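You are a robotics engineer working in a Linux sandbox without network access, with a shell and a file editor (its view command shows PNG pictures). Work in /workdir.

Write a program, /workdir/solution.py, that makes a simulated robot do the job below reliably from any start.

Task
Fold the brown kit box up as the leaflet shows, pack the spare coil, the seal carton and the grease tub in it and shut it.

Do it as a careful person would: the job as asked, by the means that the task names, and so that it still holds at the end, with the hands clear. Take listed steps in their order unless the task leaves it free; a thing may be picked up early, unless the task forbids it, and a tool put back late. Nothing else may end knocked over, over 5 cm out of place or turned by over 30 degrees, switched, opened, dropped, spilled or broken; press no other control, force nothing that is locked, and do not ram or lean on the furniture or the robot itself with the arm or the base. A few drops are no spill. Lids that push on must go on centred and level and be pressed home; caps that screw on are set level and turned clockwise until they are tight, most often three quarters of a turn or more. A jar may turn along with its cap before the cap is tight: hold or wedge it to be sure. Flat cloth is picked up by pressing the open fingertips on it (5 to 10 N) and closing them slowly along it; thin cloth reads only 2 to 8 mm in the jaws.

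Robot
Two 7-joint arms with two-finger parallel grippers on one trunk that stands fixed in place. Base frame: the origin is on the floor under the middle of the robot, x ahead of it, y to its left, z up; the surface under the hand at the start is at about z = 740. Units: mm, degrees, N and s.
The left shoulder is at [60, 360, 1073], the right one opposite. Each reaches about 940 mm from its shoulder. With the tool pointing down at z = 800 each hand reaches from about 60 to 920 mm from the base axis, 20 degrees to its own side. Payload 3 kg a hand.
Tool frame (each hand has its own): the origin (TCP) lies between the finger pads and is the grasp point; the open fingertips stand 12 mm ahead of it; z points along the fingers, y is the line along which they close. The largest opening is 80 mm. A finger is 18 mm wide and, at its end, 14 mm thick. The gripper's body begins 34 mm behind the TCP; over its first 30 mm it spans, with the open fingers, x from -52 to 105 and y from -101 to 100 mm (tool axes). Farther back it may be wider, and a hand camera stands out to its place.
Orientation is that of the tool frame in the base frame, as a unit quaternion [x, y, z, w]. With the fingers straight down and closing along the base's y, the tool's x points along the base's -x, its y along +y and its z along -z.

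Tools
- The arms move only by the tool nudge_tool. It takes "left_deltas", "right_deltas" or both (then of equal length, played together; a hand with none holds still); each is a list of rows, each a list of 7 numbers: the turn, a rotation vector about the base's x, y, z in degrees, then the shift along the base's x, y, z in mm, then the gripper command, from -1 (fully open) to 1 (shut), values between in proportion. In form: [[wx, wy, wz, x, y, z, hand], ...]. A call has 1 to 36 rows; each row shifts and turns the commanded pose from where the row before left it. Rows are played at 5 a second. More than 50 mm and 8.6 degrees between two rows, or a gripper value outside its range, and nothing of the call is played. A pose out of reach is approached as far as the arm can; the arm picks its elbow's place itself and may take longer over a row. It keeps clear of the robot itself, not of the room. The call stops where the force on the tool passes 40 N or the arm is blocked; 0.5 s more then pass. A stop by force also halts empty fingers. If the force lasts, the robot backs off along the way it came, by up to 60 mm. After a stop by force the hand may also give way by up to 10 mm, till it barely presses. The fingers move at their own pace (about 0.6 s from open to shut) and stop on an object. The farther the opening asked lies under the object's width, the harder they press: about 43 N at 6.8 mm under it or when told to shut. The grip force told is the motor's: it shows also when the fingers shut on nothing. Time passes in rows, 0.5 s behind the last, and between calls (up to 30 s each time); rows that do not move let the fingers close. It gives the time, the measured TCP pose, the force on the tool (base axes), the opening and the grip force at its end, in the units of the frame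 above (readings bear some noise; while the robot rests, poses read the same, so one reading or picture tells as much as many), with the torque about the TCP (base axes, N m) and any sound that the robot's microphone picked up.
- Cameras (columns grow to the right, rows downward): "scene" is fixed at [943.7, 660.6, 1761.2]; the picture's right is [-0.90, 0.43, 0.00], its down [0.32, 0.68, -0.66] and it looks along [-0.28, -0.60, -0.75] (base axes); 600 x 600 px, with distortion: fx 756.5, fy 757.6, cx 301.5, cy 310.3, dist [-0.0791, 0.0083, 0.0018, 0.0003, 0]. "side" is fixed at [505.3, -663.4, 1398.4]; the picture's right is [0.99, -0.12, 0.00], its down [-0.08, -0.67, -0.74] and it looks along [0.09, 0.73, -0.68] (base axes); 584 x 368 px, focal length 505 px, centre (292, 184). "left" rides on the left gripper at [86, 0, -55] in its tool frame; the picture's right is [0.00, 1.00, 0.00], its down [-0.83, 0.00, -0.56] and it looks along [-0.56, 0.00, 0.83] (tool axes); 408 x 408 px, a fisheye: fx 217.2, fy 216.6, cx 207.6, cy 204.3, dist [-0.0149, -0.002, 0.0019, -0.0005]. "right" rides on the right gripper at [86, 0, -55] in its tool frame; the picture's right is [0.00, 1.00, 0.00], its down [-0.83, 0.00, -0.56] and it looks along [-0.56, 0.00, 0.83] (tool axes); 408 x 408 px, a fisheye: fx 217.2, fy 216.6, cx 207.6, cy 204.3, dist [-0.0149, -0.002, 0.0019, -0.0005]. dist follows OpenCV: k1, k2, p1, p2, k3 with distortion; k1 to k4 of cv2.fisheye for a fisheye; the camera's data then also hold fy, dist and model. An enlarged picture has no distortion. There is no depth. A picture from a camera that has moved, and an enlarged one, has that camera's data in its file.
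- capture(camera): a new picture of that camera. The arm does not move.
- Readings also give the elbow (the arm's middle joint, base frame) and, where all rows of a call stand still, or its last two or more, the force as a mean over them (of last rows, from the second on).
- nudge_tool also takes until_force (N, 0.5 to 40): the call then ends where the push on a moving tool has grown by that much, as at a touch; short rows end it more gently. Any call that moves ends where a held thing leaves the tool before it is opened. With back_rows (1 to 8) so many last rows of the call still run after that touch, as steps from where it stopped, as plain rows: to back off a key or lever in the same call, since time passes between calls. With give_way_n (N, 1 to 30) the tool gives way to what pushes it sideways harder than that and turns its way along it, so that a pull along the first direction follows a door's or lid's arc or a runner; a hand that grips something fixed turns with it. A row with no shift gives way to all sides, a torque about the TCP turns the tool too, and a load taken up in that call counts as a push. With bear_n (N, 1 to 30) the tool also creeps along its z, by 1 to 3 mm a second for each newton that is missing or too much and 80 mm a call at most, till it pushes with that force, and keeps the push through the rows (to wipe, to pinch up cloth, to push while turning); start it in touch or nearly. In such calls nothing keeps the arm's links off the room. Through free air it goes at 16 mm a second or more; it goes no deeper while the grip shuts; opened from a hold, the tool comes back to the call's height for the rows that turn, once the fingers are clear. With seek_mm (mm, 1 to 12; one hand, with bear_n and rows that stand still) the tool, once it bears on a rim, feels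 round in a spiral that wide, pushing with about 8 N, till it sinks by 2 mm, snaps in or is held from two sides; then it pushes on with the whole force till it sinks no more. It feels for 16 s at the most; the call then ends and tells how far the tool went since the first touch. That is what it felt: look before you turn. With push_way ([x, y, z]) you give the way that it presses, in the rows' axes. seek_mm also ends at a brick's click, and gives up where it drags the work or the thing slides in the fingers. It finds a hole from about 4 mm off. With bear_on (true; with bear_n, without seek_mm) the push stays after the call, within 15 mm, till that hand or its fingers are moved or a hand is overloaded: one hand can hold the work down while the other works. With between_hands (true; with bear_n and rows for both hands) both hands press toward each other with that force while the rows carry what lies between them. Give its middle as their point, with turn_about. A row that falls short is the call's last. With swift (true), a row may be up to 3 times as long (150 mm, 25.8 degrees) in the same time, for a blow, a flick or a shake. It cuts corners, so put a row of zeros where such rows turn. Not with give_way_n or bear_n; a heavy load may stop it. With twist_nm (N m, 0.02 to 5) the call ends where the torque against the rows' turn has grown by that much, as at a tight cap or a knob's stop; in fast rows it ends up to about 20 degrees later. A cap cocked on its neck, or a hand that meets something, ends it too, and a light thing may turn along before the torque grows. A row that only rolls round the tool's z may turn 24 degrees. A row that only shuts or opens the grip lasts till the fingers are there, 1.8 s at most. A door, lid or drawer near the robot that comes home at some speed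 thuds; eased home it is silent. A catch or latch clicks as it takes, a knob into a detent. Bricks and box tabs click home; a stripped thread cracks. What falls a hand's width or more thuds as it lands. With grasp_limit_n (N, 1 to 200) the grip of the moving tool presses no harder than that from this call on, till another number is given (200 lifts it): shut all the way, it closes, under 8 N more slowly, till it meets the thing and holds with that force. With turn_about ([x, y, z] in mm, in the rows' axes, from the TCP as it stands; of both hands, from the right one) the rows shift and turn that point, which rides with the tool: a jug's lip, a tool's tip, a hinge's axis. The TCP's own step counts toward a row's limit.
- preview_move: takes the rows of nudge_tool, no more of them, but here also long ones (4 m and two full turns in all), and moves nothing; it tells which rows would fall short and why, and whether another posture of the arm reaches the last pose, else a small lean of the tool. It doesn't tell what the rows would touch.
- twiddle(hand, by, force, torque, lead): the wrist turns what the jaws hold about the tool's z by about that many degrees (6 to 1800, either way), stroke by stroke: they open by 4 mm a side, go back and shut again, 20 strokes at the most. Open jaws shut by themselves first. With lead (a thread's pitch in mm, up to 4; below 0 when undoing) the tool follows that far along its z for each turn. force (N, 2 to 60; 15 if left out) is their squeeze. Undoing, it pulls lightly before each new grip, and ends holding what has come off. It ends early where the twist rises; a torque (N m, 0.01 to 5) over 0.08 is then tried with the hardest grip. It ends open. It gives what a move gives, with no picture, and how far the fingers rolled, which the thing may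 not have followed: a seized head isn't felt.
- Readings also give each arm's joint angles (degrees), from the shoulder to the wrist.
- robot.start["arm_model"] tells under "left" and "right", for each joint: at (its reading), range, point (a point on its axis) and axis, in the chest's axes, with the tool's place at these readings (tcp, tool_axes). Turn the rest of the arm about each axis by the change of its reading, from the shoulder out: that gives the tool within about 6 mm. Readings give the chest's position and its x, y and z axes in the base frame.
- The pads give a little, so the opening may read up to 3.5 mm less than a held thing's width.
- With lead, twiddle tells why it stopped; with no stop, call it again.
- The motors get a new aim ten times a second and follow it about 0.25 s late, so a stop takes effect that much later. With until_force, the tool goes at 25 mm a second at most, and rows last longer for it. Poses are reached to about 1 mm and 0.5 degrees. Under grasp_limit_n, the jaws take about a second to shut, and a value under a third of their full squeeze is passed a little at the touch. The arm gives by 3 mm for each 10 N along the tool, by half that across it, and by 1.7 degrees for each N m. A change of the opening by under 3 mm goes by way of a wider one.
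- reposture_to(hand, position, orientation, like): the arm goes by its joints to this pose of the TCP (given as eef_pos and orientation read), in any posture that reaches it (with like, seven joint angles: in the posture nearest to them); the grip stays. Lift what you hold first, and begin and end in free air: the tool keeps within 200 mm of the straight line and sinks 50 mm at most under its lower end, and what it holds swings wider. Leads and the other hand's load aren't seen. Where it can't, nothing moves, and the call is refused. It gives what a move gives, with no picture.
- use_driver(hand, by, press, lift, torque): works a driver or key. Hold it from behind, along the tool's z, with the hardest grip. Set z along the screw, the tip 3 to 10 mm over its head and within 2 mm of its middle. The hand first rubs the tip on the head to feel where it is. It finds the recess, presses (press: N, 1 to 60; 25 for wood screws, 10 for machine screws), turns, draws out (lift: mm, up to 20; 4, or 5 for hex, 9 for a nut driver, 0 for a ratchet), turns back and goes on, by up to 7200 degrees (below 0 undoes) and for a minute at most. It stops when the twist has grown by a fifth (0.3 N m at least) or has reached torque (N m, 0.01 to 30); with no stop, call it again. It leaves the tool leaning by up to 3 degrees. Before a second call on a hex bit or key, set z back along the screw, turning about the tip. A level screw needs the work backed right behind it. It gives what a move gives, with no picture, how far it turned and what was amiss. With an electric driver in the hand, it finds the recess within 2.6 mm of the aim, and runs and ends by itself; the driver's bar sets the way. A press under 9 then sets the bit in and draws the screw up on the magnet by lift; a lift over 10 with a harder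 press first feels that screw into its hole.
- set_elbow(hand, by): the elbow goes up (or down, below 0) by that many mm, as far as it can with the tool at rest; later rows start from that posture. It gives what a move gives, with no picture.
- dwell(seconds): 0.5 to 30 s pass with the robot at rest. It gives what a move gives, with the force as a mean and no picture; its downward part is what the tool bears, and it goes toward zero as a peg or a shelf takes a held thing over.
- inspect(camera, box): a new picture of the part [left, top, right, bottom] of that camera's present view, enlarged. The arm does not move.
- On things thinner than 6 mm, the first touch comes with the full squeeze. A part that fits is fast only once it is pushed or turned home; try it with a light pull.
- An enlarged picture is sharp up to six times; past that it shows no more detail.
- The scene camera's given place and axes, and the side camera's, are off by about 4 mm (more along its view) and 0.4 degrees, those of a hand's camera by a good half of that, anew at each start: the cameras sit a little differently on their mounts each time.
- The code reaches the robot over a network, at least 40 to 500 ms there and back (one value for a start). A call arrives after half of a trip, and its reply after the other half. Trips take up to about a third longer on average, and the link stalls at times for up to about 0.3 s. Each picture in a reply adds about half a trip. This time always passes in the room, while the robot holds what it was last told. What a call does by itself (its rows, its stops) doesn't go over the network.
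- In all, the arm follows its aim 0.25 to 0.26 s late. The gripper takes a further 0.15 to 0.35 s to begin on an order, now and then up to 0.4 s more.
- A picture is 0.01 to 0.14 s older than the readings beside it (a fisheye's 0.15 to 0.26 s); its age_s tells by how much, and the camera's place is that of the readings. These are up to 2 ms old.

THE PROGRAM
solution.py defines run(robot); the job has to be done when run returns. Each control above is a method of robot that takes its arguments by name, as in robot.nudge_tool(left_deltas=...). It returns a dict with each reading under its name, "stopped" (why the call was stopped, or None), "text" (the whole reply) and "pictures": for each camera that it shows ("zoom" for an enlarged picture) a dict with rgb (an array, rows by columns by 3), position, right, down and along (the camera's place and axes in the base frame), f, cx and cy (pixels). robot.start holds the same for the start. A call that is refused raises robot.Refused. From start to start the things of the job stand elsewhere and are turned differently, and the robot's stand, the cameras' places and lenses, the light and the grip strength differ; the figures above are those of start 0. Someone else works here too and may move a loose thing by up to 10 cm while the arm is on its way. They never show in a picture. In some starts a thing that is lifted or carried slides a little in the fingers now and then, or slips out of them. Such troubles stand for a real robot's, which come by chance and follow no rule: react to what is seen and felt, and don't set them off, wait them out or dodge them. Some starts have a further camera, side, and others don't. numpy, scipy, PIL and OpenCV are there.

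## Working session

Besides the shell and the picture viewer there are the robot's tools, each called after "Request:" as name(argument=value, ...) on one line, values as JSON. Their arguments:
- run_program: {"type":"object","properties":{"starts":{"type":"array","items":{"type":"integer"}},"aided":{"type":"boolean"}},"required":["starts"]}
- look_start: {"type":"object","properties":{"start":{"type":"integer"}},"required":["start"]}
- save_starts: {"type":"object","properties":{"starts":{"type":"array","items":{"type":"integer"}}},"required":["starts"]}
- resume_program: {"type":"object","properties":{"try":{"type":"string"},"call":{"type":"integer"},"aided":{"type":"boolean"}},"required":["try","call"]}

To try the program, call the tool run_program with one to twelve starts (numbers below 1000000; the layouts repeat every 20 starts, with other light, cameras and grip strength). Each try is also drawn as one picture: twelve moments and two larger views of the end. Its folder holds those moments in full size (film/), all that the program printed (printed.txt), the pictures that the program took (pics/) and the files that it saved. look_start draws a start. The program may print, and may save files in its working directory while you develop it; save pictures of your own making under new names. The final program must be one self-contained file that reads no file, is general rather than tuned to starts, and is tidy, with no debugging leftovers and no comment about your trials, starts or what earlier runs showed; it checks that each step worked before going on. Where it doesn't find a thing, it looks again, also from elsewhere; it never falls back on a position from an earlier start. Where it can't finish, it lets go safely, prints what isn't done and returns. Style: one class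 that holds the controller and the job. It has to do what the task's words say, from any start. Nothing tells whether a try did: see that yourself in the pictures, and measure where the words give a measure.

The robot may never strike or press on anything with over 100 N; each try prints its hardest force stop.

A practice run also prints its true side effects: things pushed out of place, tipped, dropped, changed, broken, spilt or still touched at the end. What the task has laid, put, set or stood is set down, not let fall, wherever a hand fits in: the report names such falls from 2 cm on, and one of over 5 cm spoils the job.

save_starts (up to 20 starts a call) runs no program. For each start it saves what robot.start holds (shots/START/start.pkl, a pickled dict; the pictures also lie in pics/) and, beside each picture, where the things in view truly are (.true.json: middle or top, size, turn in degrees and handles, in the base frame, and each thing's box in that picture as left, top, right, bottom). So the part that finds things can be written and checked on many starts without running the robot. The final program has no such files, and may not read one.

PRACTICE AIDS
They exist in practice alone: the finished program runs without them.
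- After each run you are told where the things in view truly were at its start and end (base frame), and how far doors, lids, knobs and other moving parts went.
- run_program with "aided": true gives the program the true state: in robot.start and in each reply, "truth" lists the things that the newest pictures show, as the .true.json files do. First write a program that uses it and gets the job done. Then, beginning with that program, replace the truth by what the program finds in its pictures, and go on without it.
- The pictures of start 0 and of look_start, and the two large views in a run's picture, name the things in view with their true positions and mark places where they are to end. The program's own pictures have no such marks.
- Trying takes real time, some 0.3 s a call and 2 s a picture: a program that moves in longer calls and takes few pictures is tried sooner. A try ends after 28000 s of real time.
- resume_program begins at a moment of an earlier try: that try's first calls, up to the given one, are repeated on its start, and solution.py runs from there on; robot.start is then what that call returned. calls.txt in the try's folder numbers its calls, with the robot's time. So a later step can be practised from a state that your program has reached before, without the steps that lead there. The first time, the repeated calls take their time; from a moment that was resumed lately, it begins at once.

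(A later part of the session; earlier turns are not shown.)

Request:
run_program(starts=[280,281,282,283,284,285,286,287,288,295], aided=true)

```text
start 280: the program ran to its end; ended at 1423 s after 904 calls; force stops 0; side effects: none; picture: runs/053_start280/film.png
truly, at the start (base frame, mm): brown kit box middle [551.0, -33.0, 741.0], turned -102.0 degrees; spare coil middle [527.0, 180.0, 754.0], turned 120.0 degrees; brown kit box inside top [553.0, -34.0, 743.0], turned -102.0 degrees; seal carton middle [693.0, 196.0, 753.0], turned 73.0 degrees; grease tub middle [635.0, -268.0, 754.0], turned 151.0 degrees; brown kit box right side middle [530.0, -135.0, 741.0], turned to 0.0 degrees (shut 90.0, open 0.0); sprue bush middle [628.0, 407.0, 761.0], turned -90.0 degrees; lifting eye middle [688.0, 407.0, 773.0], turned -90.0 degrees; brown kit box right front ear middle [439.0, -116.0, 741.0], turned to -0.0 degrees (shut 90.0, open 0.0); brown kit box right back ear middle [619.0, -152.0, 741.0], turned to 0.0 degrees (shut 90.0, open 0.0); locating ring middle [538.0, 402.0, 745.0], turned 90.0 degrees; brown kit box left side middle [572.0, 68.0, 741.0], turned to 0.0 degrees (shut 90.0, open 0.0); guide pillar middle [628.0, 467.0, 761.0], turned -90.0 degrees; return spring middle [688.0, 467.0, 769.0], turned -90.0 degrees; brown kit box front wall middle [462.0, -15.0, 741.0], turned to -0.0 degrees (shut 90.0, open 0.0); brown kit box left front ear middle [481.0, 86.0, 741.0], turned to -0.0 degrees (shut 90.0, open 0.0)
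truly, at the end (base frame, mm): brown kit box middle [587.0, -7.0, 742.0], turned -88.0 degrees; spare coil middle [534.0, 212.0, 754.0], turned -180.0 degrees; brown kit box inside top [589.0, -7.0, 743.0], turned -88.0 degrees; seal carton middle [693.0, 196.0, 753.0], turned 73.0 degrees; grease tub middle [635.0, -268.0, 754.0], turned 151.0 degrees; locating ring middle [538.0, 402.0, 745.0], turned 90.0 degrees; spacer block middle [443.0, 457.0, 757.0], turned -90.0 degrees; sprue bush middle [628.0, 407.0, 761.0], turned -90.0 degrees; brown kit box right front ear middle [521.0, -64.0, 763.0], turned to 85.5 degrees (shut 90.0, open 0.0); brown kit box right side middle [590.0, -88.0, 763.0], turned to 90.4 degrees (shut 90.0, open 0.0); brown kit box left side middle [584.0, 74.0, 763.0], turned to 90.9 degrees (shut 90.0, open 0.0); lifting eye middle [688.0, 407.0, 773.0], turned -90.0 degrees; brown kit box left front ear middle [517.0, 44.0, 763.0], turned to 86.3 degrees (shut 90.0, open 0.0); guide pillar middle [628.0, 467.0, 761.0], turned -90.0 degrees; brown kit box inner wall middle [479.0, -12.0, 791.0], turned to 10.4 degrees (shut 90.0, open 0.0); spacer block middle [443.0, 527.0, 757.0], turned -90.0 degrees
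truly, parts that move: brown kit box right side turns from 90 (shut) to 0 (open) degrees: 0 at the start, 0 to 156.3 on the way, 90.4 at the end; brown kit box right front ear turns from 90 (shut) to 0 (open) degrees: -0 at the start, -64.3 to 147.7 on the way, 85.5 at the end; brown kit box right back ear turns from 90 (shut) to 0 (open) degrees: 0 at the start, -64.6 to 146.5 on the way, 84.4 at the end; brown kit box left side turns from 90 (shut) to 0 (open) degrees: 0 at the start, 0 to 154.4 on the way, 90.9 at the end; brown kit box front wall turns from 90 (shut) to 0 (open) degrees: -0 at the start, -0.1 to 90.6 on the way, 30.1 at the end; brown kit box left front ear turns from 90 (shut) to 0 (open) degrees: -0 at the start, -58.4 to 148.7 on the way, 86.3 at the end; brown kit box wall top turns from 90 (shut) to 0 (open) degrees: -0 at the start, -0.5 to 101.6 on the way, 47.6 at the end; brown kit box inner wall turns from 90 (shut) to 0 (open) degrees: 0 at the start, -1.5 to 30.3 on the way, 10.4 at the end

start 281: the program ran to its end; ended at 1507 s after 1206 calls; force stops 0; side effects: none; picture: runs/053_start281/film.png
truly, at the start (base frame, mm): brown kit box middle [390.0, -89.0, 741.0], turned -114.0 degrees; spare coil middle [427.0, 167.0, 754.0], turned -111.0 degrees; brown kit box inside top [391.0, -90.0, 743.0], turned -114.0 degrees; seal carton middle [531.0, 97.0, 753.0], turned -155.0 degrees; grease tub middle [425.0, -312.0, 754.0], turned 148.0 degrees; brown kit box right lid wing middle [514.0, -248.0, 741.0], turned to 0.0 degrees (shut 90.0, open 0.0); brown kit box right back ear middle [429.0, -220.0, 741.0], turned to 0.0 degrees (shut 90.0, open 0.0); brown kit box lid middle [550.0, -162.0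, 741.0], turned to -0.0 degrees (shut 90.0, open 0.0); brown kit box lid flap middle [624.0, -195.0, 741.0], turned to 0.0 degrees (shut 90.0, open 0.0); brown kit box back wall middle [472.0, -126.0, 741.0], turned to -0.0 degrees (shut 90.0, open 0.0); lifting eye middle [588.0, 257.0, 773.0], turned -90.0 degrees; sprue bush middle [528.0, 257.0, 761.0], turned -90.0 degrees; brown kit box right side middle [347.0, -183.0, 741.0], turned to 0.0 degrees (shut 90.0, open 0.0); brown kit box left lid wing middle [591.0, -78.0, 741.0], turned to 0.0 degrees (shut 90.0, open 0.0); return spring middle [588.0, 317.0, 769.0], turned -90.0 degrees; guide pillar middle [528.0, 317.0, 761.0], turned -90.0 degrees
truly, at the end (base frame, mm): brown kit box middle [420.0, -61.0, 741.0], turned -91.0 degrees; spare coil middle [454.0, -32.0, 757.0], turned 179.0 degrees; brown kit box inside top [421.0, -61.0, 743.0], turned -91.0 degrees; seal carton middle [396.0, -61.0, 756.0], turned 89.0 degrees; grease tub middle [454.0, -104.0, 756.0], turned 145.0 degrees; brown kit box right lid wing middle [424.0, -137.0, 766.0], turned to 92.7 degrees (shut 90.0, open 0.0); brown kit box right side middle [419.0, -142.0, 763.0], turned to 89.4 degrees (shut 90.0, open 0.0); brown kit box right back ear middle [485.0, -119.0, 763.0], turned to 89.3 degrees (shut 90.0, open 0.0); sprue bush middle [528.0, 257.0, 761.0], turned -90.0 degrees; brown kit box lid middle [427.0, -61.0, 783.0], turned to 94.5 degrees (shut 90.0, open 0.0); guide pillar middle [528.0, 317.0, 761.0], turned -90.0 degrees; lifting eye middle [588.0, 257.0, 773.0], turned -90.0 degrees; brown kit box right front ear middle [353.0, -114.0, 763.0], turned to 89.5 degrees (shut 90.0, open 0.0); brown kit box back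 wall middle [490.0, -61.0, 763.0], turned to 87.2 degrees (shut 90.0, open 0.0); core insert middle [438.0, 315.0, 751.0], turned -90.0 degrees; return spring middle [588.0, 317.0, 769.0], turned -90.0 degrees
truly, parts that move: brown kit box right lid wing turns from 90 (shut) to 0 (open) degrees: 0 at the start, -0.1 to 159.2 on the way, 92.7 at the end; brown kit box right back ear turns from 90 (shut) to 0 (open) degrees: 0 at the start, -62.6 to 144.9 on the way, 89.3 at the end; brown kit box lid turns from 90 (shut) to 0 (open) degrees: -0 at the start, -0.4 to 94.5 on the way, 94.5 at the end; brown kit box lid flap turns from 90 (shut) to 0 (open) degrees: 0 at the start, 0 to 100.3 on the way, 85 at the end; brown kit box back wall turns from 90 (shut) to 0 (open) degrees: -0 at the start, -2.3 to 90.6 on the way, 87.2 at the end; brown kit box right side turns from 90 (shut) to 0 (open) degrees: 0 at the start, 0 to 155.7 on the way, 89.4 at the end; brown kit box left lid wing turns from 90 (shut) to 0 (open) degrees: 0 at the start, -0.1 to 160.6 on the way, 92 at the end; brown kit box left back ear turns from 90 (shut) to 0 (open) degrees: 0 at the start, -63.1 to 146.9 on the way, 89.3 at the end

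start 282: the program ran to its end; ended at 1403 s after 972 calls; force stops 1, the hardest at 40 N; side effects: none; picture: runs/053_start282/film.png
truly, at the start (base frame, mm): brown kit box middle [473.0, -91.0, 741.0], turned -87.0 degrees; spare coil middle [474.0, 63.0, 754.0], turned 154.0 degrees; brown kit box inside top [475.0, -91.0, 743.0], turned -87.0 degrees; seal carton middle [621.0, 98.0, 753.0], turned 0.0 degrees; grease tub middle [370.0, -325.0, 754.0], turned 88.0 degrees; lifting eye middle [588.0, 307.0, 773.0], turned -90.0 degrees; return spring middle [588.0, 367.0, 769.0], turned -90.0 degrees; sprue bush middle [528.0, 307.0, 761.0], turned -90.0 degrees; pin holder middle [558.0, 367.0, 754.0], turned -90.0 degrees; guide pillar middle [528.0, 367.0, 761.0], turned -90.0 degrees; return spring middle [588.0, 427.0, 769.0], turned -90.0 degrees; brown kit box left lid wing middle [647.0, 11.0, 741.0], turned to 0.0 degrees (shut 90.0, open 0.0); guide pillar middle [528.0, 427.0, 761.0], turned -90.0 degrees; locating ring middle [438.0, 302.0, 745.0], turned 90.0 degrees; brown kit box left back ear middle [558.0, 16.0, 741.0], turned to 0.0 degrees (shut 90.0, open 0.0); core insert middle [438.0, 365.0, 751.0], turned -90.0 degrees
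truly, at the end (base frame, mm): brown kit box middle [492.0, -11.0, 742.0], turned -88.0 degrees; spare coil middle [478.0, 194.0, 754.0], turned 180.0 degrees; brown kit box inside top [494.0, -11.0, 743.0], turned -88.0 degrees; seal carton middle [617.0, 199.0, 753.0], turned -180.0 degrees; grease tub middle [370.0, -325.0, 754.0], turned 88.0 degrees; sprue bush middle [528.0, 307.0, 761.0], turned -90.0 degrees; lifting eye middle [588.0, 307.0, 773.0], turned -90.0 degrees; guide pillar middle [528.0, 367.0, 761.0], turned -90.0 degrees; locating ring middle [438.0, 302.0, 745.0], turned 90.0 degrees; core insert middle [438.0, 365.0, 751.0], turned -90.0 degrees; return spring middle [588.0, 367.0, 769.0], turned -90.0 degrees; pin holder middle [558.0, 367.0, 754.0], turned -90.0 degrees; guide pillar middle [528.0, 427.0, 761.0], turned -90.0 degrees; spacer block middle [343.0, 357.0, 757.0], turned -90.0 degrees; core insert middle [438.0, 427.0, 751.0], turned -90.0 degrees; return spring middle [588.0, 427.0, 769.0], turned -90.0 degrees
truly, parts that move: brown kit box left lid wing turns from 90 (shut) to 0 (open) degrees: 0 at the start, 0 to 0.4 on the way, 0.2 at the end; brown kit box left back ear turns from 90 (shut) to 0 (open) degrees: 0 at the start, -61.2 to 145 on the way, 82.9 at the end; brown kit box right side turns from 90 (shut) to 0 (open) degrees: 0 at the start, 0 to 156.3 on the way, 91.8 at the end; brown kit box right back ear turns from 90 (shut) to 0 (open) degrees: 0 at the start, -64.5 to 147.2 on the way, 84.3 at the end; brown kit box right front ear turns from 90 (shut) to 0 (open) degrees: -0 at the start, -62.8 to 148.5 on the way, 88.3 at the end; brown kit box back wall turns from 90 (shut) to 0 (open) degrees: -0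 at the start, -2.8 to 3 on the way, -0.1 at the end; brown kit box front wall turns from 90 (shut) to 0 (open) degrees: -0 at the start, -0.1 to 90.6 on the way, 49.6 at the end; brown kit box wall top turns from 90 (shut) to 0 (open) degrees: -0 at the start, -0.1 to 97.9 on the way, 38.3 at the end

start 283: the program ran to its end; ended at 1225 s after 944 calls; force stops 1, the hardest at 42 N; side effects: mould eye was pushed out of place; picture: runs/053_start283/film.png
truly, at the start (base frame, mm): brown kit box middle [412.0, -26.0, 741.0], turned -23.0 degrees; spare coil middle [663.0, 337.0, 754.0], turned 160.0 degrees; brown kit box inside top [413.0, -24.0, 743.0], turned -23.0 degrees; seal carton middle [359.0, 291.0, 753.0], turned 37.0 degrees; grease tub middle [563.0, -177.0, 754.0], turned 168.0 degrees; brown kit box right front ear middle [471.0, -151.0, 741.0], turned to -0.0 degrees (shut 90.0, open 0.0); brown kit box right side middle [507.0, -65.0, 741.0], turned to 0.0 degrees (shut 90.0, open 0.0); brown kit box lid flap middle [511.0, 212.0, 741.0], turned to 0.0 degrees (shut 90.0, open 0.0); brown kit box lid middle [480.0, 137.0, 741.0], turned to 0.0 degrees (shut 90.0, open 0.0); brown kit box left lid wing middle [395.0, 175.0, 741.0], turned to 0.0 degrees (shut 90.0, open 0.0); brown kit box front wall middle [377.0, -109.0, 741.0], turned to -0.0 degrees (shut 90.0, open 0.0); brown kit box wall top middle [367.0, -132.0, 741.0], turned to -0.0 degrees (shut 90.0, open 0.0); brown kit box inner wall middle [358.0, -155.0, 741.0], turned to 0.0 degrees (shut 90.0, open 0.0); brown kit box right back ear middle [542.0, 18.0, 741.0], turned to 0.0 degrees (shut 90.0, open 0.0); brown kit box right lid wing middle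 [567.0, 104.0, 741.0], turned to 0.0 degrees (shut 90.0, open 0.0); sprue bush middle [528.0, 407.0, 761.0], turned -90.0 degrees
truly, at the end (base frame, mm): brown kit box middle [561.0, 233.0, 748.0], turned -43.0 degrees; spare coil middle [665.0, 504.0, 754.0], turned 72.0 degrees; brown kit box inside top [562.0, 234.0, 749.0], turned -43.0 degrees; seal carton middle [347.0, 282.0, 753.0], turned -180.0 degrees; grease tub middle [606.0, -209.0, 754.0], turned 165.0 degrees; brown kit box left side middle [503.0, 287.0, 775.0], turned to 89.4 degrees (shut 90.0, open 0.0); brown kit box inner wall middle [501.0, 163.0, 800.0], turned to 76.5 degrees (shut 90.0, open 0.0); brown kit box left front ear middle [476.0, 220.0, 773.0], turned to 86.1 degrees (shut 90.0, open 0.0); brown kit box left back ear middle [568.0, 322.0, 774.0], turned to 80.5 degrees (shut 90.0, open 0.0); brown kit box wall top middle [493.0, 157.0, 781.0], turned to 3.3 degrees (shut 90.0, open 0.0); brown kit box front wall middle [504.0, 170.0, 763.0], turned to 45.1 degrees (shut 90.0, open 0.0); brown kit box right front ear middle [555.0, 146.0, 765.0], turned to 86.8 degrees (shut 90.0, open 0.0); locating ring middle [438.0, 402.0, 745.0], turned 90.0 degrees; brown kit box back wall middle [623.0, 299.0, 748.0], turned to 0.7 degrees (shut 90.0, open 0.0); brown kit box right back ear middle [651.0, 242.0, 765.0], turned to 82.9 degrees (shut 90.0, open 0.0); sprue bush middle [536.0, 449.0, 761.0], turned -70.0 degrees
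truly, parts that move: brown kit box right front ear turns from 90 (shut) to 0 (open) degrees: -0 at the start, -63.4 to 149.1 on the way, 86.8 at the end; brown kit box right side turns from 90 (shut) to 0 (open) degrees: 0 at the start, 0 to 156.1 on the way, 90.2 at the end; brown kit box lid flap turns from 90 (shut) to 0 (open) degrees: 0 at the start, 0 to 0.9 on the way, 0.9 at the end; brown kit box lid turns from 90 (shut) to 0 (open) degrees: 0 at the start, -6.8 to 2.2 on the way, 0.8 at the end; brown kit box left lid wing turns from 90 (shut) to 0 (open) degrees: 0 at the start, 0 to 1.6 on the way, 1.6 at the end; brown kit box front wall turns from 90 (shut) to 0 (open) degrees: -0 at the start, -0.1 to 90.7 on the way, 45.1 at the end; brown kit box wall top turns from 90 (shut) to 0 (open) degrees: -0 at the start, -14.8 to 97.9 on the way, 3.3 at the end; brown kit box inner wall turns from 90 (shut) to 0 (open) degrees: 0 at the start, -1.5 to 131.1 on the way, 76.5 at the end

start 284: the program ran to its end; ended at 1495 s after 1073 calls; force stops 0; side effects: none; picture: runs/053_start284/film.png
truly, at the start (base frame, mm): brown kit box middle [573.0, 26.0, 741.0], turned -104.0 degrees; spare coil middle [573.0, 183.0, 754.0], turned 147.0 degrees; brown kit box inside top [575.0, 26.0, 743.0], turned -104.0 degrees; seal carton middle [719.0, 180.0, 753.0], turned -41.0 degrees; grease tub middle [629.0, -245.0, 754.0], turned 106.0 degrees; brown kit box left front ear middle [508.0, 149.0, 741.0], turned to -0.0 degrees (shut 90.0, open 0.0); locating ring middle [538.0, 352.0, 745.0], turned 90.0 degrees; spacer block middle [443.0, 407.0, 757.0], turned -90.0 degrees; sprue bush middle [628.0, 357.0, 761.0], turned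 -90.0 degrees; core insert middle [538.0, 415.0, 751.0], turned -90.0 degrees; brown kit box left side middle [598.0, 127.0, 741.0], turned to 0.0 degrees (shut 90.0, open 0.0); brown kit box inner wall middle [437.0, 60.0, 741.0], turned to 0.0 degrees (shut 90.0, open 0.0); brown kit box right side middle [549.0, -74.0, 741.0], turned to 0.0 degrees (shut 90.0, open 0.0); brown kit box wall top middle [461.0, 54.0, 741.0], turned to -0.0 degrees (shut 90.0, open 0.0); brown kit box front wall middle [485.0, 48.0, 741.0], turned to -0.0 degrees (shut 90.0, open 0.0); brown kit box right back ear middle [636.0, -95.0, 741.0], turned to 0.0 degrees (shut 90.0, open 0.0)
truly, at the end (base frame, mm): brown kit box middle [453.0, 5.0, 741.0], turned -90.0 degrees; spare coil middle [494.0, 40.0, 757.0], turned -90.0 degrees; brown kit box inside top [454.0, 5.0, 743.0], turned -90.0 degrees; seal carton middle [430.0, 6.0, 756.0], turned 90.0 degrees; brown kit box left lid wing middle [458.0, 82.0, 766.0], turned to 91.8 degrees (shut 90.0, open 0.0); brown kit box left side middle [453.0, 87.0, 763.0], turned to 89.7 degrees (shut 90.0, open 0.0); brown kit box right lid wing middle [457.0, -71.0, 766.0], turned to 94.1 degrees (shut 90.0, open 0.0); brown kit box right side middle [452.0, -77.0, 763.0], turned to 89.6 degrees (shut 90.0, open 0.0); brown kit box left back ear middle [519.0, 62.0, 763.0], turned to 89.3 degrees (shut 90.0, open 0.0); brown kit box right back ear middle [518.0, -52.0, 763.0], turned to 89.3 degrees (shut 90.0, open 0.0); brown kit box lid middle [460.0, 5.0, 782.0], turned to 94.8 degrees (shut 90.0, open 0.0); brown kit box left front ear middle [387.0, 60.0, 763.0], turned to 89.5 degrees (shut 90.0, open 0.0); brown kit box right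 front ear middle [386.0, -49.0, 763.0], turned to 89.5 degrees (shut 90.0, open 0.0); brown kit box back wall middle [523.0, 5.0, 763.0], turned to 87.2 degrees (shut 90.0, open 0.0); brown kit box wall top middle [387.0, 5.0, 785.0], turned to 83.4 degrees (shut 90.0, open 0.0); locating ring middle [538.0, 352.0, 745.0], turned 90.0 degrees
truly, parts that move: brown kit box left front ear turns from 90 (shut) to 0 (open) degrees: -0 at the start, -58.7 to 147.1 on the way, 89.5 at the end; brown kit box left side turns from 90 (shut) to 0 (open) degrees: 0 at the start, 0 to 154.5 on the way, 89.7 at the end; brown kit box inner wall turns from 90 (shut) to 0 (open) degrees: 0 at the start, -0.5 to 107.9 on the way, 95.6 at the end; brown kit box right side turns from 90 (shut) to 0 (open) degrees: 0 at the start, 0 to 156.4 on the way, 89.6 at the end; brown kit box wall top turns from 90 (shut) to 0 (open) degrees: -0 at the start, -0.9 to 97.7 on the way, 83.4 at the end; brown kit box front wall turns from 90 (shut) to 0 (open) degrees: -0 at the start, -0.1 to 90.6 on the way, 89.3 at the end; brown kit box right back ear turns from 90 (shut) to 0 (open) degrees: 0 at the start, -64.9 to 147.4 on the way, 89.3 at the end; brown kit box right front ear turns from 90 (shut) to 0 (open) degrees: -0 at the start, -63.6 to 147.6 on the way, 89.5 at the end

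start 285: the program ran to its end; ended at 1391 s after 1115 calls; force stops 0; side effects: none; picture: runs/053_start285/film.png
truly, at the start (base frame, mm): brown kit box middle [458.0, -85.0, 741.0], turned -102.0 degrees; spare coil middle [360.0, 112.0, 754.0], turned 30.0 degrees; brown kit box inside top [459.0, -85.0, 743.0], turned -102.0 degrees; seal carton middle [637.0, 60.0, 753.0], turned 18.0 degrees; grease tub middle [516.0, -310.0, 754.0], turned 111.0 degrees; lifting eye middle [588.0, 257.0, 773.0], turned -90.0 degrees; brown kit box right lid wing middle [613.0, -214.0, 741.0], turned to 0.0 degrees (shut 90.0, open 0.0); brown kit box right back ear middle [524.0, -205.0, 741.0], turned to 0.0 degrees (shut 90.0, open 0.0); return spring middle [588.0, 317.0, 769.0], turned -90.0 degrees; sprue bush middle [528.0, 257.0, 761.0], turned -90.0 degrees; return spring middle [588.0, 377.0, 769.0], turned -90.0 degrees; brown kit box right side middle [436.0, -186.0, 741.0], turned to 0.0 degrees (shut 90.0, open 0.0); guide pillar middle [528.0, 317.0, 761.0], turned -90.0 degrees; pin holder middle [558.0, 317.0, 754.0], turned -90.0 degrees; guide pillar middle [528.0, 377.0, 761.0], turned -90.0 degrees; brown kit box lid middle [630.0, -122.0, 741.0], turned to -0.0 degrees (shut 90.0, open 0.0)
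truly, at the end (base frame, mm): brown kit box middle [427.0, -55.0, 741.0], turned -91.0 degrees; spare coil middle [468.0, -21.0, 757.0], turned -91.0 degrees; brown kit box inside top [429.0, -55.0, 743.0], turned -91.0 degrees; seal carton middle [402.0, -55.0, 756.0], turned -91.0 degrees; grease tub middle [464.0, -89.0, 756.0], turned 111.0 degrees; brown kit box right lid wing middle [431.0, -131.0, 766.0], turned to 93.8 degrees (shut 90.0, open 0.0); brown kit box left lid wing middle [433.0, 21.0, 766.0], turned to 93.4 degrees (shut 90.0, open 0.0); brown kit box right side middle [427.0, -137.0, 763.0], turned to 89.5 degrees (shut 90.0, open 0.0); brown kit box left side middle [428.0, 26.0, 763.0], turned to 89.9 degrees (shut 90.0, open 0.0); brown kit box right back ear middle [493.0, -113.0, 763.0], turned to 89.5 degrees (shut 90.0, open 0.0); brown kit box left back ear middle [494.0, 1.0, 763.0], turned to 89.3 degrees (shut 90.0, open 0.0); sprue bush middle [528.0, 257.0, 761.0], turned -90.0 degrees; brown kit box lid middle [434.0, -55.0, 782.0], turned to 94.7 degrees (shut 90.0, open 0.0); brown kit box left front ear middle [362.0, 0.0, 763.0], turned to 89.5 degrees (shut 90.0, open 0.0); locating ring middle [438.0, 252.0, 745.0], turned 90.0 degrees; brown kit box right front ear middle [361.0, -109.0, 763.0], turned to 89.5 degrees (shut 90.0, open 0.0)
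truly, parts that move: brown kit box right lid wing turns from 90 (shut) to 0 (open) degrees: 0 at the start, 0 to 161.2 on the way, 93.8 at the end; brown kit box right back ear turns from 90 (shut) to 0 (open) degrees: 0 at the start, -55 to 145.9 on the way, 89.5 at the end; brown kit box right side turns from 90 (shut) to 0 (open) degrees: 0 at the start, 0 to 153.4 on the way, 89.5 at the end; brown kit box lid turns from 90 (shut) to 0 (open) degrees: -0 at the start, -0.4 to 94.7 on the way, 94.7 at the end; brown kit box back wall turns from 90 (shut) to 0 (open) degrees: -0 at the start, -3.2 to 90.6 on the way, 87.2 at the end; brown kit box right front ear turns from 90 (shut) to 0 (open) degrees: -0 at the start, -55.1 to 147.9 on the way, 89.5 at the end; brown kit box left front ear turns from 90 (shut) to 0 (open) degrees: -0 at the start, -64.1 to 148.6 on the way, 89.5 at the end; brown kit box left side turns from 90 (shut) to 0 (open) degrees: 0 at the start, -0.1 to 156.3 on the way, 89.9 at the end

start 286: the program ran to its end; ended at 1420 s after 1192 calls; force stops 0; side effects: none; picture: runs/053_start286/film.png
truly, at the start (base frame, mm): brown kit box middle [501.0, -19.0, 741.0], turned -81.0 degrees; spare coil middle [555.0, 274.0, 754.0], turned -129.0 degrees; brown kit box inside top [503.0, -19.0, 743.0], turned -81.0 degrees; seal carton middle [448.0, 188.0, 753.0], turned 98.0 degrees; grease tub middle [731.0, -208.0, 754.0], turned 0.0 degrees; sprue bush middle [628.0, 357.0, 761.0], turned -90.0 degrees; brown kit box right back ear middle [605.0, -107.0, 741.0], turned to 0.0 degrees (shut 90.0, open 0.0); locating ring middle [538.0, 352.0, 745.0], turned 90.0 degrees; brown kit box right side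 middle [516.0, -121.0, 741.0], turned to 0.0 degrees (shut 90.0, open 0.0); lifting eye middle [688.0, 357.0, 773.0], turned -90.0 degrees; core insert middle [538.0, 415.0, 751.0], turned -90.0 degrees; guide pillar middle [628.0, 417.0, 761.0], turned -90.0 degrees; spacer block middle [443.0, 407.0, 757.0], turned -90.0 degrees; brown kit box right lid wing middle [692.0, -84.0, 741.0], turned to 0.0 degrees (shut 90.0, open 0.0); return spring middle [688.0, 417.0, 769.0], turned -90.0 degrees; pin holder middle [658.0, 417.0, 754.0], turned -90.0 degrees
truly, at the end (base frame, mm): brown kit box middle [445.0, 0.0, 741.0], turned -91.0 degrees; spare coil middle [482.0, 35.0, 757.0], turned -91.0 degrees; brown kit box inside top [447.0, 0.0, 743.0], turned -91.0 degrees; seal carton middle [423.0, 1.0, 756.0], turned -90.0 degrees; grease tub middle [477.0, -30.0, 756.0], turned 0.0 degrees; brown kit box right lid wing middle [450.0, -76.0, 766.0], turned to 94.5 degrees (shut 90.0, open 0.0); brown kit box right side middle [445.0, -82.0, 763.0], turned to 89.6 degrees (shut 90.0, open 0.0); brown kit box lid middle [452.0, 0.0, 782.0], turned to 95.1 degrees (shut 90.0, open 0.0); brown kit box back wall middle [516.0, -1.0, 763.0], turned to 87.2 degrees (shut 90.0, open 0.0); brown kit box wall top middle [379.0, 1.0, 785.0], turned to 83.1 degrees (shut 90.0, open 0.0); locating ring middle [538.0, 352.0, 745.0], turned 90.0 degrees; brown kit box inner wall middle [383.0, 1.0, 764.0], turned to 95.9 degrees (shut 90.0, open 0.0); spacer block middle [443.0, 407.0, 757.0], turned -90.0 degrees; brown kit box front wall middle [376.0, 1.0, 763.0], turned to 89.3 degrees (shut 90.0, open 0.0); sprue bush middle [628.0, 357.0, 761.0], turned -90.0 degrees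; core insert middle [538.0, 415.0, 751.0], turned -90.0 degrees
truly, parts that move: brown kit box right back ear turns from 90 (shut) to 0 (open) degrees: 0 at the start, -62.7 to 146.7 on the way, 89.3 at the end; brown kit box right side turns from 90 (shut) to 0 (open) degrees: 0 at the start, -0.1 to 155.8 on the way, 89.6 at the end; brown kit box right lid wing turns from 90 (shut) to 0 (open) degrees: 0 at the start, -0.1 to 162.1 on the way, 94.5 at the end; brown kit box right front ear turns from 90 (shut) to 0 (open) degrees: -0 at the start, -62.8 to 146.3 on the way, 89.5 at the end; brown kit box left side turns from 90 (shut) to 0 (open) degrees: 0 at the start, 0 to 155.1 on the way, 89.8 at the end; brown kit box left back ear turns from 90 (shut) to 0 (open) degrees: 0 at the start, -60.4 to 147.7 on the way, 89.3 at the end; brown kit box left front ear turns from 90 (shut) to 0 (open) degrees: -0 at the start, -60.5 to 148.1 on the way, 89.5 at the end; brown kit box front wall turns from 90 (shut) to 0 (open) degrees: -0 at the start, -0.1 to 90.6 on the way, 89.3 at the end

start 287: the program ran to its end; ended at 1542 s after 1153 calls; force stops 0; side effects: none; picture: runs/053_start287/film.png
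truly, at the start (base frame, mm): brown kit box middle [469.0, 36.0, 741.0], turned -83.0 degrees; spare coil middle [591.0, 187.0, 754.0], turned -26.0 degrees; brown kit box inside top [471.0, 36.0, 743.0], turned -83.0 degrees; seal carton middle [377.0, 203.0, 753.0], turned -110.0 degrees; grease tub middle [458.0, -159.0, 754.0], turned 169.0 degrees; lifting eye middle [588.0, 307.0, 773.0], turned -90.0 degrees; return spring middle [588.0, 367.0, 769.0], turned -90.0 degrees; sprue bush middle [528.0, 307.0, 761.0], turned -90.0 degrees; return spring middle [588.0, 427.0, 769.0], turned -90.0 degrees; guide pillar middle [528.0, 367.0, 761.0], turned -90.0 degrees; pin holder middle [558.0, 367.0, 754.0], turned -90.0 degrees; guide pillar middle [528.0, 427.0, 761.0], turned -90.0 degrees; core insert middle [438.0, 365.0, 751.0], turned -90.0 degrees; locating ring middle [438.0, 302.0, 745.0], turned 90.0 degrees; core insert middle [438.0, 427.0, 751.0], turned -90.0 degrees; brown kit box right back ear middle [571.0, -55.0, 741.0], turned to 0.0 degrees (shut 90.0, open 0.0)
truly, at the end (base frame, mm): brown kit box middle [428.0, -10.0, 741.0], turned -89.0 degrees; spare coil middle [456.0, 24.0, 757.0], turned 90.0 degrees; brown kit box inside top [429.0, -10.0, 743.0], turned -89.0 degrees; seal carton middle [406.0, -10.0, 756.0], turned -88.0 degrees; grease tub middle [462.0, -43.0, 756.0], turned 79.0 degrees; brown kit box right lid wing middle [434.0, -85.0, 766.0], turned to 95.6 degrees (shut 90.0, open 0.0); brown kit box right side middle [429.0, -91.0, 763.0], turned to 89.5 degrees (shut 90.0, open 0.0); brown kit box right back ear middle [494.0, -66.0, 763.0], turned to 89.3 degrees (shut 90.0, open 0.0); sprue bush middle [528.0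, 307.0, 761.0], turned -90.0 degrees; brown kit box lid middle [435.0, -10.0, 782.0], turned to 94.7 degrees (shut 90.0, open 0.0); brown kit box right front ear middle [363.0, -65.0, 763.0], turned to 89.5 degrees (shut 90.0, open 0.0); lifting eye middle [588.0, 307.0, 773.0], turned -90.0 degrees; brown kit box back wall middle [498.0, -9.0, 763.0], turned to 87.2 degrees (shut 90.0, open 0.0); guide pillar middle [528.0, 367.0, 761.0], turned -90.0 degrees; locating ring middle [438.0, 302.0, 745.0], turned 90.0 degrees; brown kit box wall top middle [362.0, -11.0, 785.0], turned to 82.0 degrees (shut 90.0, open 0.0)
truly, parts that move: brown kit box right back ear turns from 90 (shut) to 0 (open) degrees: 0 at the start, -65.2 to 145.5 on the way, 89.3 at the end; brown kit box left side turns from 90 (shut) to 0 (open) degrees: 0 at the start, -0.1 to 158.2 on the way, 89.8 at the end; brown kit box left back ear turns from 90 (shut) to 0 (open) degrees: 0 at the start, -70.6 to 148.4 on the way, 89.3 at the end; brown kit box right side turns from 90 (shut) to 0 (open) degrees: 0 at the start, 0 to 156.5 on the way, 89.5 at the end; brown kit box left front ear turns from 90 (shut) to 0 (open) degrees: -0 at the start, -63.4 to 148.2 on the way, 89.5 at the end; brown kit box right front ear turns from 90 (shut) to 0 (open) degrees: -0 at the start, -64.7 to 149.6 on the way, 89.5 at the end; brown kit box front wall turns from 90 (shut) to 0 (open) degrees: -0 at the start, -0.1 to 90.6 on the way, 89.4 at the end; brown kit box wall top turns from 90 (shut) to 0 (open) degrees: -0 at the start, -0 to 97.8 on the way, 82 at the end

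start 288: the program ran to its end; ended at 1437 s after 1144 calls; force stops 0; side effects: none; picture: runs/053_start288/film.png
truly, at the start (base frame, mm): brown kit box middle [548.0, 44.0, 741.0], turned -120.0 degrees; spare coil middle [686.0, 206.0, 754.0], turned 122.0 degrees; brown kit box inside top [550.0, 43.0, 743.0], turned -120.0 degrees; seal carton middle [546.0, 239.0, 753.0], turned 4.0 degrees; grease tub middle [505.0, -140.0, 754.0], turned -63.0 degrees; sprue bush middle [628.0, 357.0, 761.0], turned -90.0 degrees; locating ring middle [538.0, 352.0, 745.0], turned 90.0 degrees; core insert middle [538.0, 415.0, 751.0], turned -90.0 degrees; guide pillar middle [628.0, 417.0, 761.0], turned -90.0 degrees; brown kit box right lid wing middle [657.0, -126.0, 741.0], turned to 0.0 degrees (shut 90.0, open 0.0); lifting eye middle [688.0, 357.0, 773.0], turned -90.0 degrees; spacer block middle [443.0, 407.0, 757.0], turned -90.0 degrees; brown kit box right back ear middle [575.0, -91.0, 741.0], turned to 0.0 degrees (shut 90.0, open 0.0); return spring middle [688.0, 417.0, 769.0], turned -90.0 degrees; pin holder middle [658.0, 417.0, 754.0], turned -90.0 degrees; core insert middle [538.0, 477.0, 751.0], turned -90.0 degrees
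truly, at the end (base frame, mm): brown kit box middle [443.0, -8.0, 741.0], turned -90.0 degrees; spare coil middle [470.0, 28.0, 757.0], turned 91.0 degrees; brown kit box inside top [445.0, -8.0, 743.0], turned -90.0 degrees; seal carton middle [418.0, -8.0, 756.0], turned -90.0 degrees; grease tub middle [477.0, -37.0, 756.0], turned -152.0 degrees; brown kit box right lid wing middle [448.0, -84.0, 767.0], turned to 94.9 degrees (shut 90.0, open 0.0); brown kit box left lid wing middle [448.0, 68.0, 767.0], turned to 93.9 degrees (shut 90.0, open 0.0); brown kit box right side middle [444.0, -90.0, 763.0], turned to 89.4 degrees (shut 90.0, open 0.0); brown kit box left side middle [443.0, 74.0, 763.0], turned to 89.5 degrees (shut 90.0, open 0.0); brown kit box right back ear middle [509.0, -65.0, 763.0], turned to 89.3 degrees (shut 90.0, open 0.0); brown kit box left back ear middle [509.0, 50.0, 763.0], turned to 89.3 degrees (shut 90.0, open 0.0); brown kit box lid middle [450.0, -8.0, 783.0], turned to 94.4 degrees (shut 90.0, open 0.0); brown kit box right front ear middle [378.0, -63.0, 763.0], turned to 89.5 degrees (shut 90.0, open 0.0); brown kit box left front ear middle [377.0, 46.0, 763.0], turned to 89.5 degrees (shut 90.0, open 0.0); brown kit box back wall middle [513.0, -8.0, 763.0], turned to 87.2 degrees (shut 90.0, open 0.0); brown kit box wall top middle [377.0, -8.0, 785.0], turned to 83.6 degrees (shut 90.0, open 0.0)
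truly, parts that move: brown kit box right lid wing turns from 90 (shut) to 0 (open) degrees: 0 at the start, 0 to 162.6 on the way, 94.9 at the end; brown kit box right back ear turns from 90 (shut) to 0 (open) degrees: 0 at the start, -63.2 to 145.9 on the way, 89.3 at the end; brown kit box left front ear turns from 90 (shut) to 0 (open) degrees: -0 at the start, -59.1 to 149.9 on the way, 89.5 at the end; brown kit box inner wall turns from 90 (shut) to 0 (open) degrees: 0 at the start, -1.5 to 108.8 on the way, 95.4 at the end; brown kit box wall top turns from 90 (shut) to 0 (open) degrees: -0 at the start, -0.3 to 97.7 on the way, 83.6 at the end; brown kit box front wall turns from 90 (shut) to 0 (open) degrees: -0 at the start, -0.1 to 90.6 on the way, 89.3 at the end; brown kit box left side turns from 90 (shut) to 0 (open) degrees: 0 at the start, -0.1 to 154.6 on the way, 89.5 at the end; brown kit box right side turns from 90 (shut) to 0 (open) degrees: 0 at the start, 0 to 155.9 on the way, 89.4 at the end

start 295: the program ran to its end; ended at 1085 s after 714 calls; force stops 0; side effects: none; picture: runs/053_start295/film.png
truly, at the start (base frame, mm): brown kit box middle [464.0, -97.0, 741.0], turned -78.0 degrees; spare coil middle [431.0, 193.0, 754.0], turned 3.0 degrees; brown kit box inside top [466.0, -96.0, 743.0], turned -78.0 degrees; seal carton middle [602.0, 189.0, 753.0], turned 127.0 degrees; grease tub middle [601.0, -243.0, 754.0], turned 30.0 degrees; sprue bush middle [578.0, 307.0, 761.0], turned -90.0 degrees; lifting eye middle [638.0, 307.0, 773.0], turned -90.0 degrees; brown kit box right back ear middle [573.0, -178.0, 741.0], turned to 0.0 degrees (shut 90.0, open 0.0); locating ring middle [488.0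, 302.0, 745.0], turned 90.0 degrees; brown kit box right side middle [485.0, -197.0, 741.0], turned to 0.0 degrees (shut 90.0, open 0.0); brown kit box left back ear middle [531.0, 23.0, 741.0], turned to 0.0 degrees (shut 90.0, open 0.0); guide pillar middle [578.0, 367.0, 761.0], turned -90.0 degrees; brown kit box right lid wing middle [658.0, -150.0, 741.0], turned to 0.0 degrees (shut 90.0, open 0.0); brown kit box left lid wing middle [620.0, 32.0, 741.0], turned to 0.0 degrees (shut 90.0, open 0.0); return spring middle [638.0, 367.0, 769.0], turned -90.0 degrees; core insert middle [488.0, 365.0, 751.0], turned -90.0 degrees
truly, at the end (base frame, mm): brown kit box middle [490.0, -3.0, 741.0], turned -92.0 degrees; spare coil middle [431.0, 193.0, 754.0], turned 3.0 degrees; brown kit box inside top [492.0, -3.0, 743.0], turned -92.0 degrees; seal carton middle [557.0, 205.0, 753.0], turned 180.0 degrees; grease tub middle [601.0, -243.0, 754.0], turned 30.0 degrees; sprue bush middle [578.0, 307.0, 761.0], turned -90.0 degrees; locating ring middle [488.0, 302.0, 745.0], turned 90.0 degrees; core insert middle [488.0, 365.0, 751.0], turned -90.0 degrees; spacer block middle [393.0, 357.0, 757.0], turned -90.0 degrees; guide pillar middle [578.0, 367.0, 761.0], turned -90.0 degrees; lifting eye middle [638.0, 307.0, 773.0], turned -90.0 degrees; return spring middle [638.0, 367.0, 769.0], turned -90.0 degrees; pin holder middle [608.0, 367.0, 754.0], turned -90.0 degrees; guide pillar middle [578.0, 427.0, 761.0], turned -90.0 degrees; brown kit box right side middle [487.0, -84.0, 763.0], turned to 91.9 degrees (shut 90.0, open 0.0); brown kit box left side middle [492.0, 78.0, 763.0], turned to 91.1 degrees (shut 90.0, open 0.0)
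truly, parts that move: brown kit box right back ear turns from 90 (shut) to 0 (open) degrees: 0 at the start, -63.1 to 145.7 on the way, 83.2 at the end; brown kit box right side turns from 90 (shut) to 0 (open) degrees: 0 at the start, 0 to 155.8 on the way, 91.9 at the end; brown kit box left back ear turns from 90 (shut) to 0 (open) degrees: 0 at the start, -61.2 to 146.6 on the way, 83.8 at the end; brown kit box right lid wing turns from 90 (shut) to 0 (open) degrees: 0 at the start, 0 to 0.5 on the way, 0.5 at the end; brown kit box left lid wing turns from 90 (shut) to 0 (open) degrees: 0 at the start, 0 to 0.4 on the way, 0.4 at the end; brown kit box right front ear turns from 90 (shut) to 0 (open) degrees: -0 at the start, -63.1 to 149.7 on the way, 88.3 at the end; brown kit box front wall turns from 90 (shut) to 0 (open) degrees: -0 at the start, -0.1 to 90.6 on the way, 45.7 at the end; brown kit box back wall turns from 90 (shut) to 0 (open) degrees: -0 at the start, -2.5 to 5.5 on the way, 0.2 at the end
```

```bash
cd /workdir/runs; for s in 280 295 282 283; do echo == $s; grep -A45 INJECTED 053_start$s/log.txt | cut -c1-150 | grep -v '^reset' | head -34; done
```

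```text
== 280
884 !! INJECTED w=35.9,78.3 | | d1,1,-0 L7,1,6 R-2,-1,19
887 release:417 | fw=50 iw=13 wt=54 | d1,1,-0 R-0,-1,19
908 ?v v24 n2 0.96 d-0,0,0 fw=46/50 wt=-3/54 iw=81/13 lfe=90/87 rfe=88/87
908 ## lock the front wall AGAIN @524,-2,1 sw1,1 | | d-0,0,0 
943    v25 n1 0.82 d-0,0,-0
962 roll_front:929 | fl=4 fw=71 wt=51 | d1,0,-0 L-9,1,-0 R-1,-2,21
966 roll_front:930 | fl=0 fw=57 wt=57 | d7,1,-1 R0,0,3
969 roll_front:931 | iw=17 wt=75 | d10,1,-1 R-0,-1,2
980 roll_front:934 | fw=54 wt=87 | d10,2,-1 
982 roll_front:935 | fw=42 iw=28 wt=90 | d15,2,-1 
988 roll_front:936 | lfe=87 | d16,3,-1 
1016 !! the fingers do not hold what they should w=28.2,77.6 | | d16,3,-0 
1018 release:414 | fw=47 iw=21 | d13,3,-0 
1020 release:415 | fw=50 iw=13 wt=54 | d14,3,-0 
1034 ?v v26 n2 0.95 d0,-0,0 fw=38/50 wt=57/54 iw=103/13 lfe=89/87 rfe=89/88
1034 ## lock the front wall AGAIN @539,1,1 sw1,1 | | d0,-0,0 
1068    v27 n1 0.79 d1,-1,1
1086 roll_front:929 | fl=4 fw=70 | d2,-1,-0 L-6,1,1 R-1,-1,19
1090 roll_front:930 | fw=59 | d6,-1,-0 
1093 roll_front:931 | fl=0 fw=64 iw=16 wt=74 | d7,0,-0 R1,-1,2
1105 roll_front:934 | fw=57 iw=19 wt=86 | d8,-1,-0 
1107 roll_front:935 | fw=42 iw=29 wt=90 | d16,0,-0 
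1140 !! the fingers do not hold what they should w=27.9,77.4 | | d16,0,-0 
1142 release:414 | fw=49 iw=21 | d13,0,1 
1145 release:415 | iw=14 wt=54 | d13,0,1 
1159 ?v v28 n2 0.94 d0,-1,1 fw=33/50 wt=81/54 iw=89/14 lfe=90/87 rfe=91/88
1159 ## raise the front wall AGAIN @552,3,0 sw2,2 | | d0,-1,1 
1165 hold_down:385 | fw=27 iw=21 wt=88 | d0,-1,-0 
1167 hold_down:386 | fw=20 wt=97 | d-1,-2,1 L0,1,4
1169 bear:378 | wt=100 | d-1,-2,1 L-2,1,9
1171 bear:378 | fw=18 | d-1,-2,1 L-2,4,16
1229 release:417 | fw=33 iw=13 wt=60 | d1,-3,1 
1233 ?v v29 n2 1.00 d0,-1,1 fw=34/33 wt=48/60 iw=25/13
1233 ## lock the front wall AGAIN @553,1,0 sw2,2 | | d0,-1,1 
== 295
714 !! INJECTED w=34.8,77.9 | | d0,1,0 L8,-0,4 R-3,-1,20
717 release:417 | fw=50 iw=15 wt=53 | d0,1,0 R-3,-3,21
736 ?v v24 n2 0.96 d0,0,0 fw=46/50 wt=-3/53 iw=90/15 lfe=91/87 rfe=88/87
736 ## lock the front wall AGAIN @453,-5,-0 sw0,0 | | d0,0,0 
765    v25 n1 0.82 d-0,1,0
782 roll_front:929 | fl=3 fw=75 wt=44 | d2,1,0 L-6,1,0 R-0,-2,18
785 roll_front:930 | fw=67 wt=57 | d8,1,0 R-0,-1,3
788 roll_front:931 | fl=0 fw=61 iw=23 wt=80 | d8,1,0 L-6,2,12 R0,0,2
791 roll_front:932 | fw=55 wt=84 | d13,-0,-1 L-2,0,3
797 roll_front:934 | fw=52 iw=27 wt=90 | d15,1,-1 L-1,2,9
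800 roll_front:935 | bw=-4 fl=3 fw=57 iw=88 wt=34 | d16,-0,-1 L-0,0,7
802 roll_front:936 | bw=-13 fl=12 fw=69 iw=116 wt=3 | d13,-0,-1 L-1,1,8
805 roll_front:936 | iw=119 wt=-0 | d13,-0,-1 L0,0,7
808 roll_front:936 | bw=-18 fl=17 fw=74 iw=130 wt=-13 | d10,-0,-1 L1,-0,7
812 roll_front:936 | wt=-16 | d10,-0,-1 L0,1,7
814 roll_front:936 | iw=134 | d10,-0,-1 L-0,-1,6
818 roll_front:936 | wt=-19 | d10,-0,-1 L0,0,6
826 roll_front:936 | iw=137 | d10,-0,-1 L0,1,7
832 !! the fingers do not hold what they should w=19.8,78.0 | | d10,-0,-1 L-0,1,7
835 release:414 | bw=-0 fl=0 fw=51 iw=100 wt=5 | d15,1,0 
837 release:415 | iw=82 | d15,1,-1 
852    v26 n2 0.99 d-1,-0,-0 fw=48/49 wt=7/5 iw=81/82 lfe=91/87 rfe=89/88
852 ## lock the front wall AGAIN @471,-4,-1 sw0,0 | | d-1,-0,-0 
881    v27 n1 0.87 d-0,1,-1
897 roll_front:929 | fl=4 fw=66 iw=130 wt=-34 | d3,1,-1 L-6,2,1 R1,-1,18
901 roll_front:930 | fw=63 iw=138 lfe=95 rfe=95 wt=-19 | d3,-0,0 L9,1,5 R-0,-1,20
904 roll_front:931 | fl=1 fw=66 lfe=106 rfe=100 | d3,-0,0 L-9,4,17 R1,-1,18
907 roll_front:932 | fw=69 | d4,-0,0 L-2,1,13
924 roll_front:936 | wt=-22 | d4,-1,0 L-2,4,36
930 roll_front:936 | fw=71 | d4,-1,-1 L-3,3,34
948 !! the fingers do not hold what they should w=38.8,78.1 | | d4,-2,-1 L1,3,35
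951 !m release:414 a hand falls short[-60.  39.  24.]sw12,-1 | fw=55 iw=94 lfe=88 rfe=88 wt=-1 | d5,-2,-1 
953 !m release:417 a hand falls short[-63.  42.  84.]sw10,-1 | fw=47 iw=84 wt=6 | d6,-0,-1 
964    v28 n2 0.99 d-1,-0,0 fw=46/47 wt=7/6 iw=84/84 lfe=91/88 rfe=89/88
== 282
911 !! INJECTED w=34.8,78.4 | | d1,1,-0 L2,0,4 R-2,-2,19
915 release:417 | fw=50 iw=25 wt=56 | d1,1,-0 R-2,-1,20
934 ?v v28 n2 1.00 d-0,0,-0 fw=49/50 wt=100/56 iw=92/25 lfe=93/87 rfe=89/87
934 ## raise the front wall AGAIN @451,-10,2 sw-0,-1 | | d-0,0,-0 
942 lift_edge:772 | lfe=87 wt=61 | d1,0,-0 
944 skim:370 | fw=45 rfe=87 wt=71 | d1,0,1 
949 hold_down:385 | fw=36 iw=33 wt=78 | d3,0,1 
952 hold_down:386 | fw=32 iw=36 wt=86 | d2,0,1 
1040 release:417 | fw=43 iw=25 wt=56 | d2,-2,2 
1044    v29 n2 0.96 d0,-0,0 fw=50/43 wt=44/56 iw=31/25
1044 ## lock the front wall AGAIN @453,-12,4 sw-0,0 | | d0,-0,0 
1073    v30 n1 0.85 d-0,0,1
1090 roll_front:929 | fl=3 fw=62 iw=40 | d2,1,-0 L-5,3,-0 R0,-2,17
1094 roll_front:930 | iw=84 wt=40 | d1,1,-0 L9,-2,0 R-2,-0,19
1097 roll_front:931 | fl=0 iw=90 lfe=102 rfe=93 wt=34 | d1,0,-0 L-8,9,23 R-1,0,18
1100 roll_front:932 | rfe=89 | d1,-1,-0 L-6,5,20
1108 roll_front:934 | fw=67 iw=104 wt=19 | d2,-1,-0 L-5,8,36
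1120 roll_front:936 | iw=107 wt=16 | d2,-2,-0 L-3,3,34
1135 roll_front:936 | bw=-3 fw=70 | d3,-3,-0 L-2,0,34
1142 roll_front:936 | lfe=99 | d3,-3,-0 L-2,2,34
1142 !! the fingers do not hold what they should w=42.8,78.2 | | d3,-3,-0 L-2,2,34
1144 !m release:414 a hand falls short[-61.  39.  23.]sw14,1 | bw=-0 fw=53 iw=64 lfe=88 wt=31 | d4,-3,-0 
1146 !m release:417 a hand falls short[-64.  44.  85.]sw11,1 | fw=45 wt=42 | d6,-1,-1 
1158    v31 n2 0.99 d-0,1,-0 fw=46/45 wt=51/42 iw=54/64 lfe=90/88 rfe=87/88
1158 ## lock the front wall AGAIN @461,-12,2 sw-0,-1 | | d-0,1,-0 
1188    v32 n1 0.86 d0,0,-0
1205 roll_front:929 | fl=3 fw=87 | d0,0,-0 L-4,2,0 R-4,-2,19
1209 roll_front:930 | fl=0 fw=80 iw=94 wt=39 | d0,0,-0 L10,2,6 R-4,-2,20
1212 roll_front:931 | fw=87 wt=59 | d0,0,-0 R-4,-2,20
1216 roll_front:932 | iw=86 | d-6,0,-0 
1224 roll_front:934 | fw=48 iw=68 wt=44 | d13,-1,-0 
1226 roll_front:935 | bw=-4 fw=55 iw=91 wt=18 | d14,-1,-0 L-1,1,2
1258 !! the fingers do not hold what they should w=24.4,78.3 | | d14,-1,-0 L-0,-0,3
1261 release:414 | bw=-0 fw=50 iw=74 wt=38 | d14,-1,-0 
== 283
716 !! INJECTED w=34.4,78.2 | | d-9,0,0 L-1,-0,4
718 release:417 | bw=-14 fl=16 iw=39 wt=95 | d-19,2,0 
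720 release:417 | bw=-29 fl=31 iw=36 wt=90 | d-34,10,-2 
729 look:684 | bw=-0 fl=0 fw=49 iw=23 rfe=87 wt=57 | d15,66,-4 
729 ?v v27 n2 0.98 d-1,1,0 fw=43/49 wt=76/57 iw=104/23 lfe=91/87 rfe=90/87
729 ## raise the front wall AGAIN @450,70,-0 sw0,1 | | d-1,1,0 
736 lift_edge:772 | lfe=87 wt=68 | d0,1,0 
737 skim:370 | fw=45 wt=72 | d0,1,0 
743 hold_down:385 | fw=37 iw=31 wt=79 | d0,-0,0 
745 hold_down:386 | fw=32 iw=34 wt=88 | d0,-0,0 
774 ~g lift_edge:779 right [24, 16, 20] [-160.  -52.   38.] sw5,5
775 ~g lift_edge:779 right [4, 4, 4] [-154.  -52.   49.] sw5,4
776 !m lift_edge:779 out of reachow 1 (row 1: the arm would meet the other arm; short by 4.0 mm and 0.0 degrees)[-154.  -51.   49.]sw5,4 | | d0,-0,0 L
778 !m release:417 out of reachow 3 (row 3: the arm would meet the other arm; short by 3.0 mm and 0.0 degrees)[-154.  -51.   49.]sw5,4 | | d0,-0,0 L-1
780 release:417 | fw=42 iw=23 wt=57 | d0,-0,0 
796 ?v v28 n2 0.97 d0,0,-0 fw=52/42 wt=38/57 iw=33/23
796 ## lock the front wall AGAIN @450,70,0 sw1,0 | | d0,0,-0 
821    v29 n1 0.85 d-1,0,-0
836 roll_front:929 | fl=3 fw=62 wt=54 | d5,0,-0 
839 roll_front:930 | fl=0 fw=54 wt=57 | d8,1,-0 
841 roll_front:931 | fw=49 iw=28 wt=70 | d16,1,-1 L-3,0,4
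850 roll_front:934 | fw=43 iw=30 wt=79 | d19,0,-1 L-4,0,8
852 roll_front:935 | bw=-4 fw=47 iw=43 ls=88 wt=67 | d19,1,-0 L-1,1,7
882 !! the fingers do not hold what they should w=30.2,78.3 | | d19,2,-0 L-1,0,4
884 release:414 | bw=-0 iw=34 wt=75 | d19,2,-0 
886 release:415 | iw=23 wt=57 | d19,2,-0 
901 ?v v30 n2 0.99 d-0,0,-0 fw=47/48 wt=100/57 iw=93/23 lfe=87/84 rfe=90/87
901 ## raise the front wall AGAIN @471,72,0 sw1,0 | | d-0,0,-0 
908 lift_edge:772 | wt=66 | d-0,0,-0 R-0,2,2
909 skim:370 | wt=72 | d-0,0,-0 
911 skim:370 | fw=44 iw=26 wt=75 | d-0,0,-0 R-1,1,2
915 hold_down:385 | wt=72 | d-0,-1,-0 R-1,0,2
916 hold_down:385 | fw=40 iw=31 wt=78 | d-0,-1,-0 
919 hold_down:386 | fw=35 iw=34 wt=87 | d-0,-1,-0 
```

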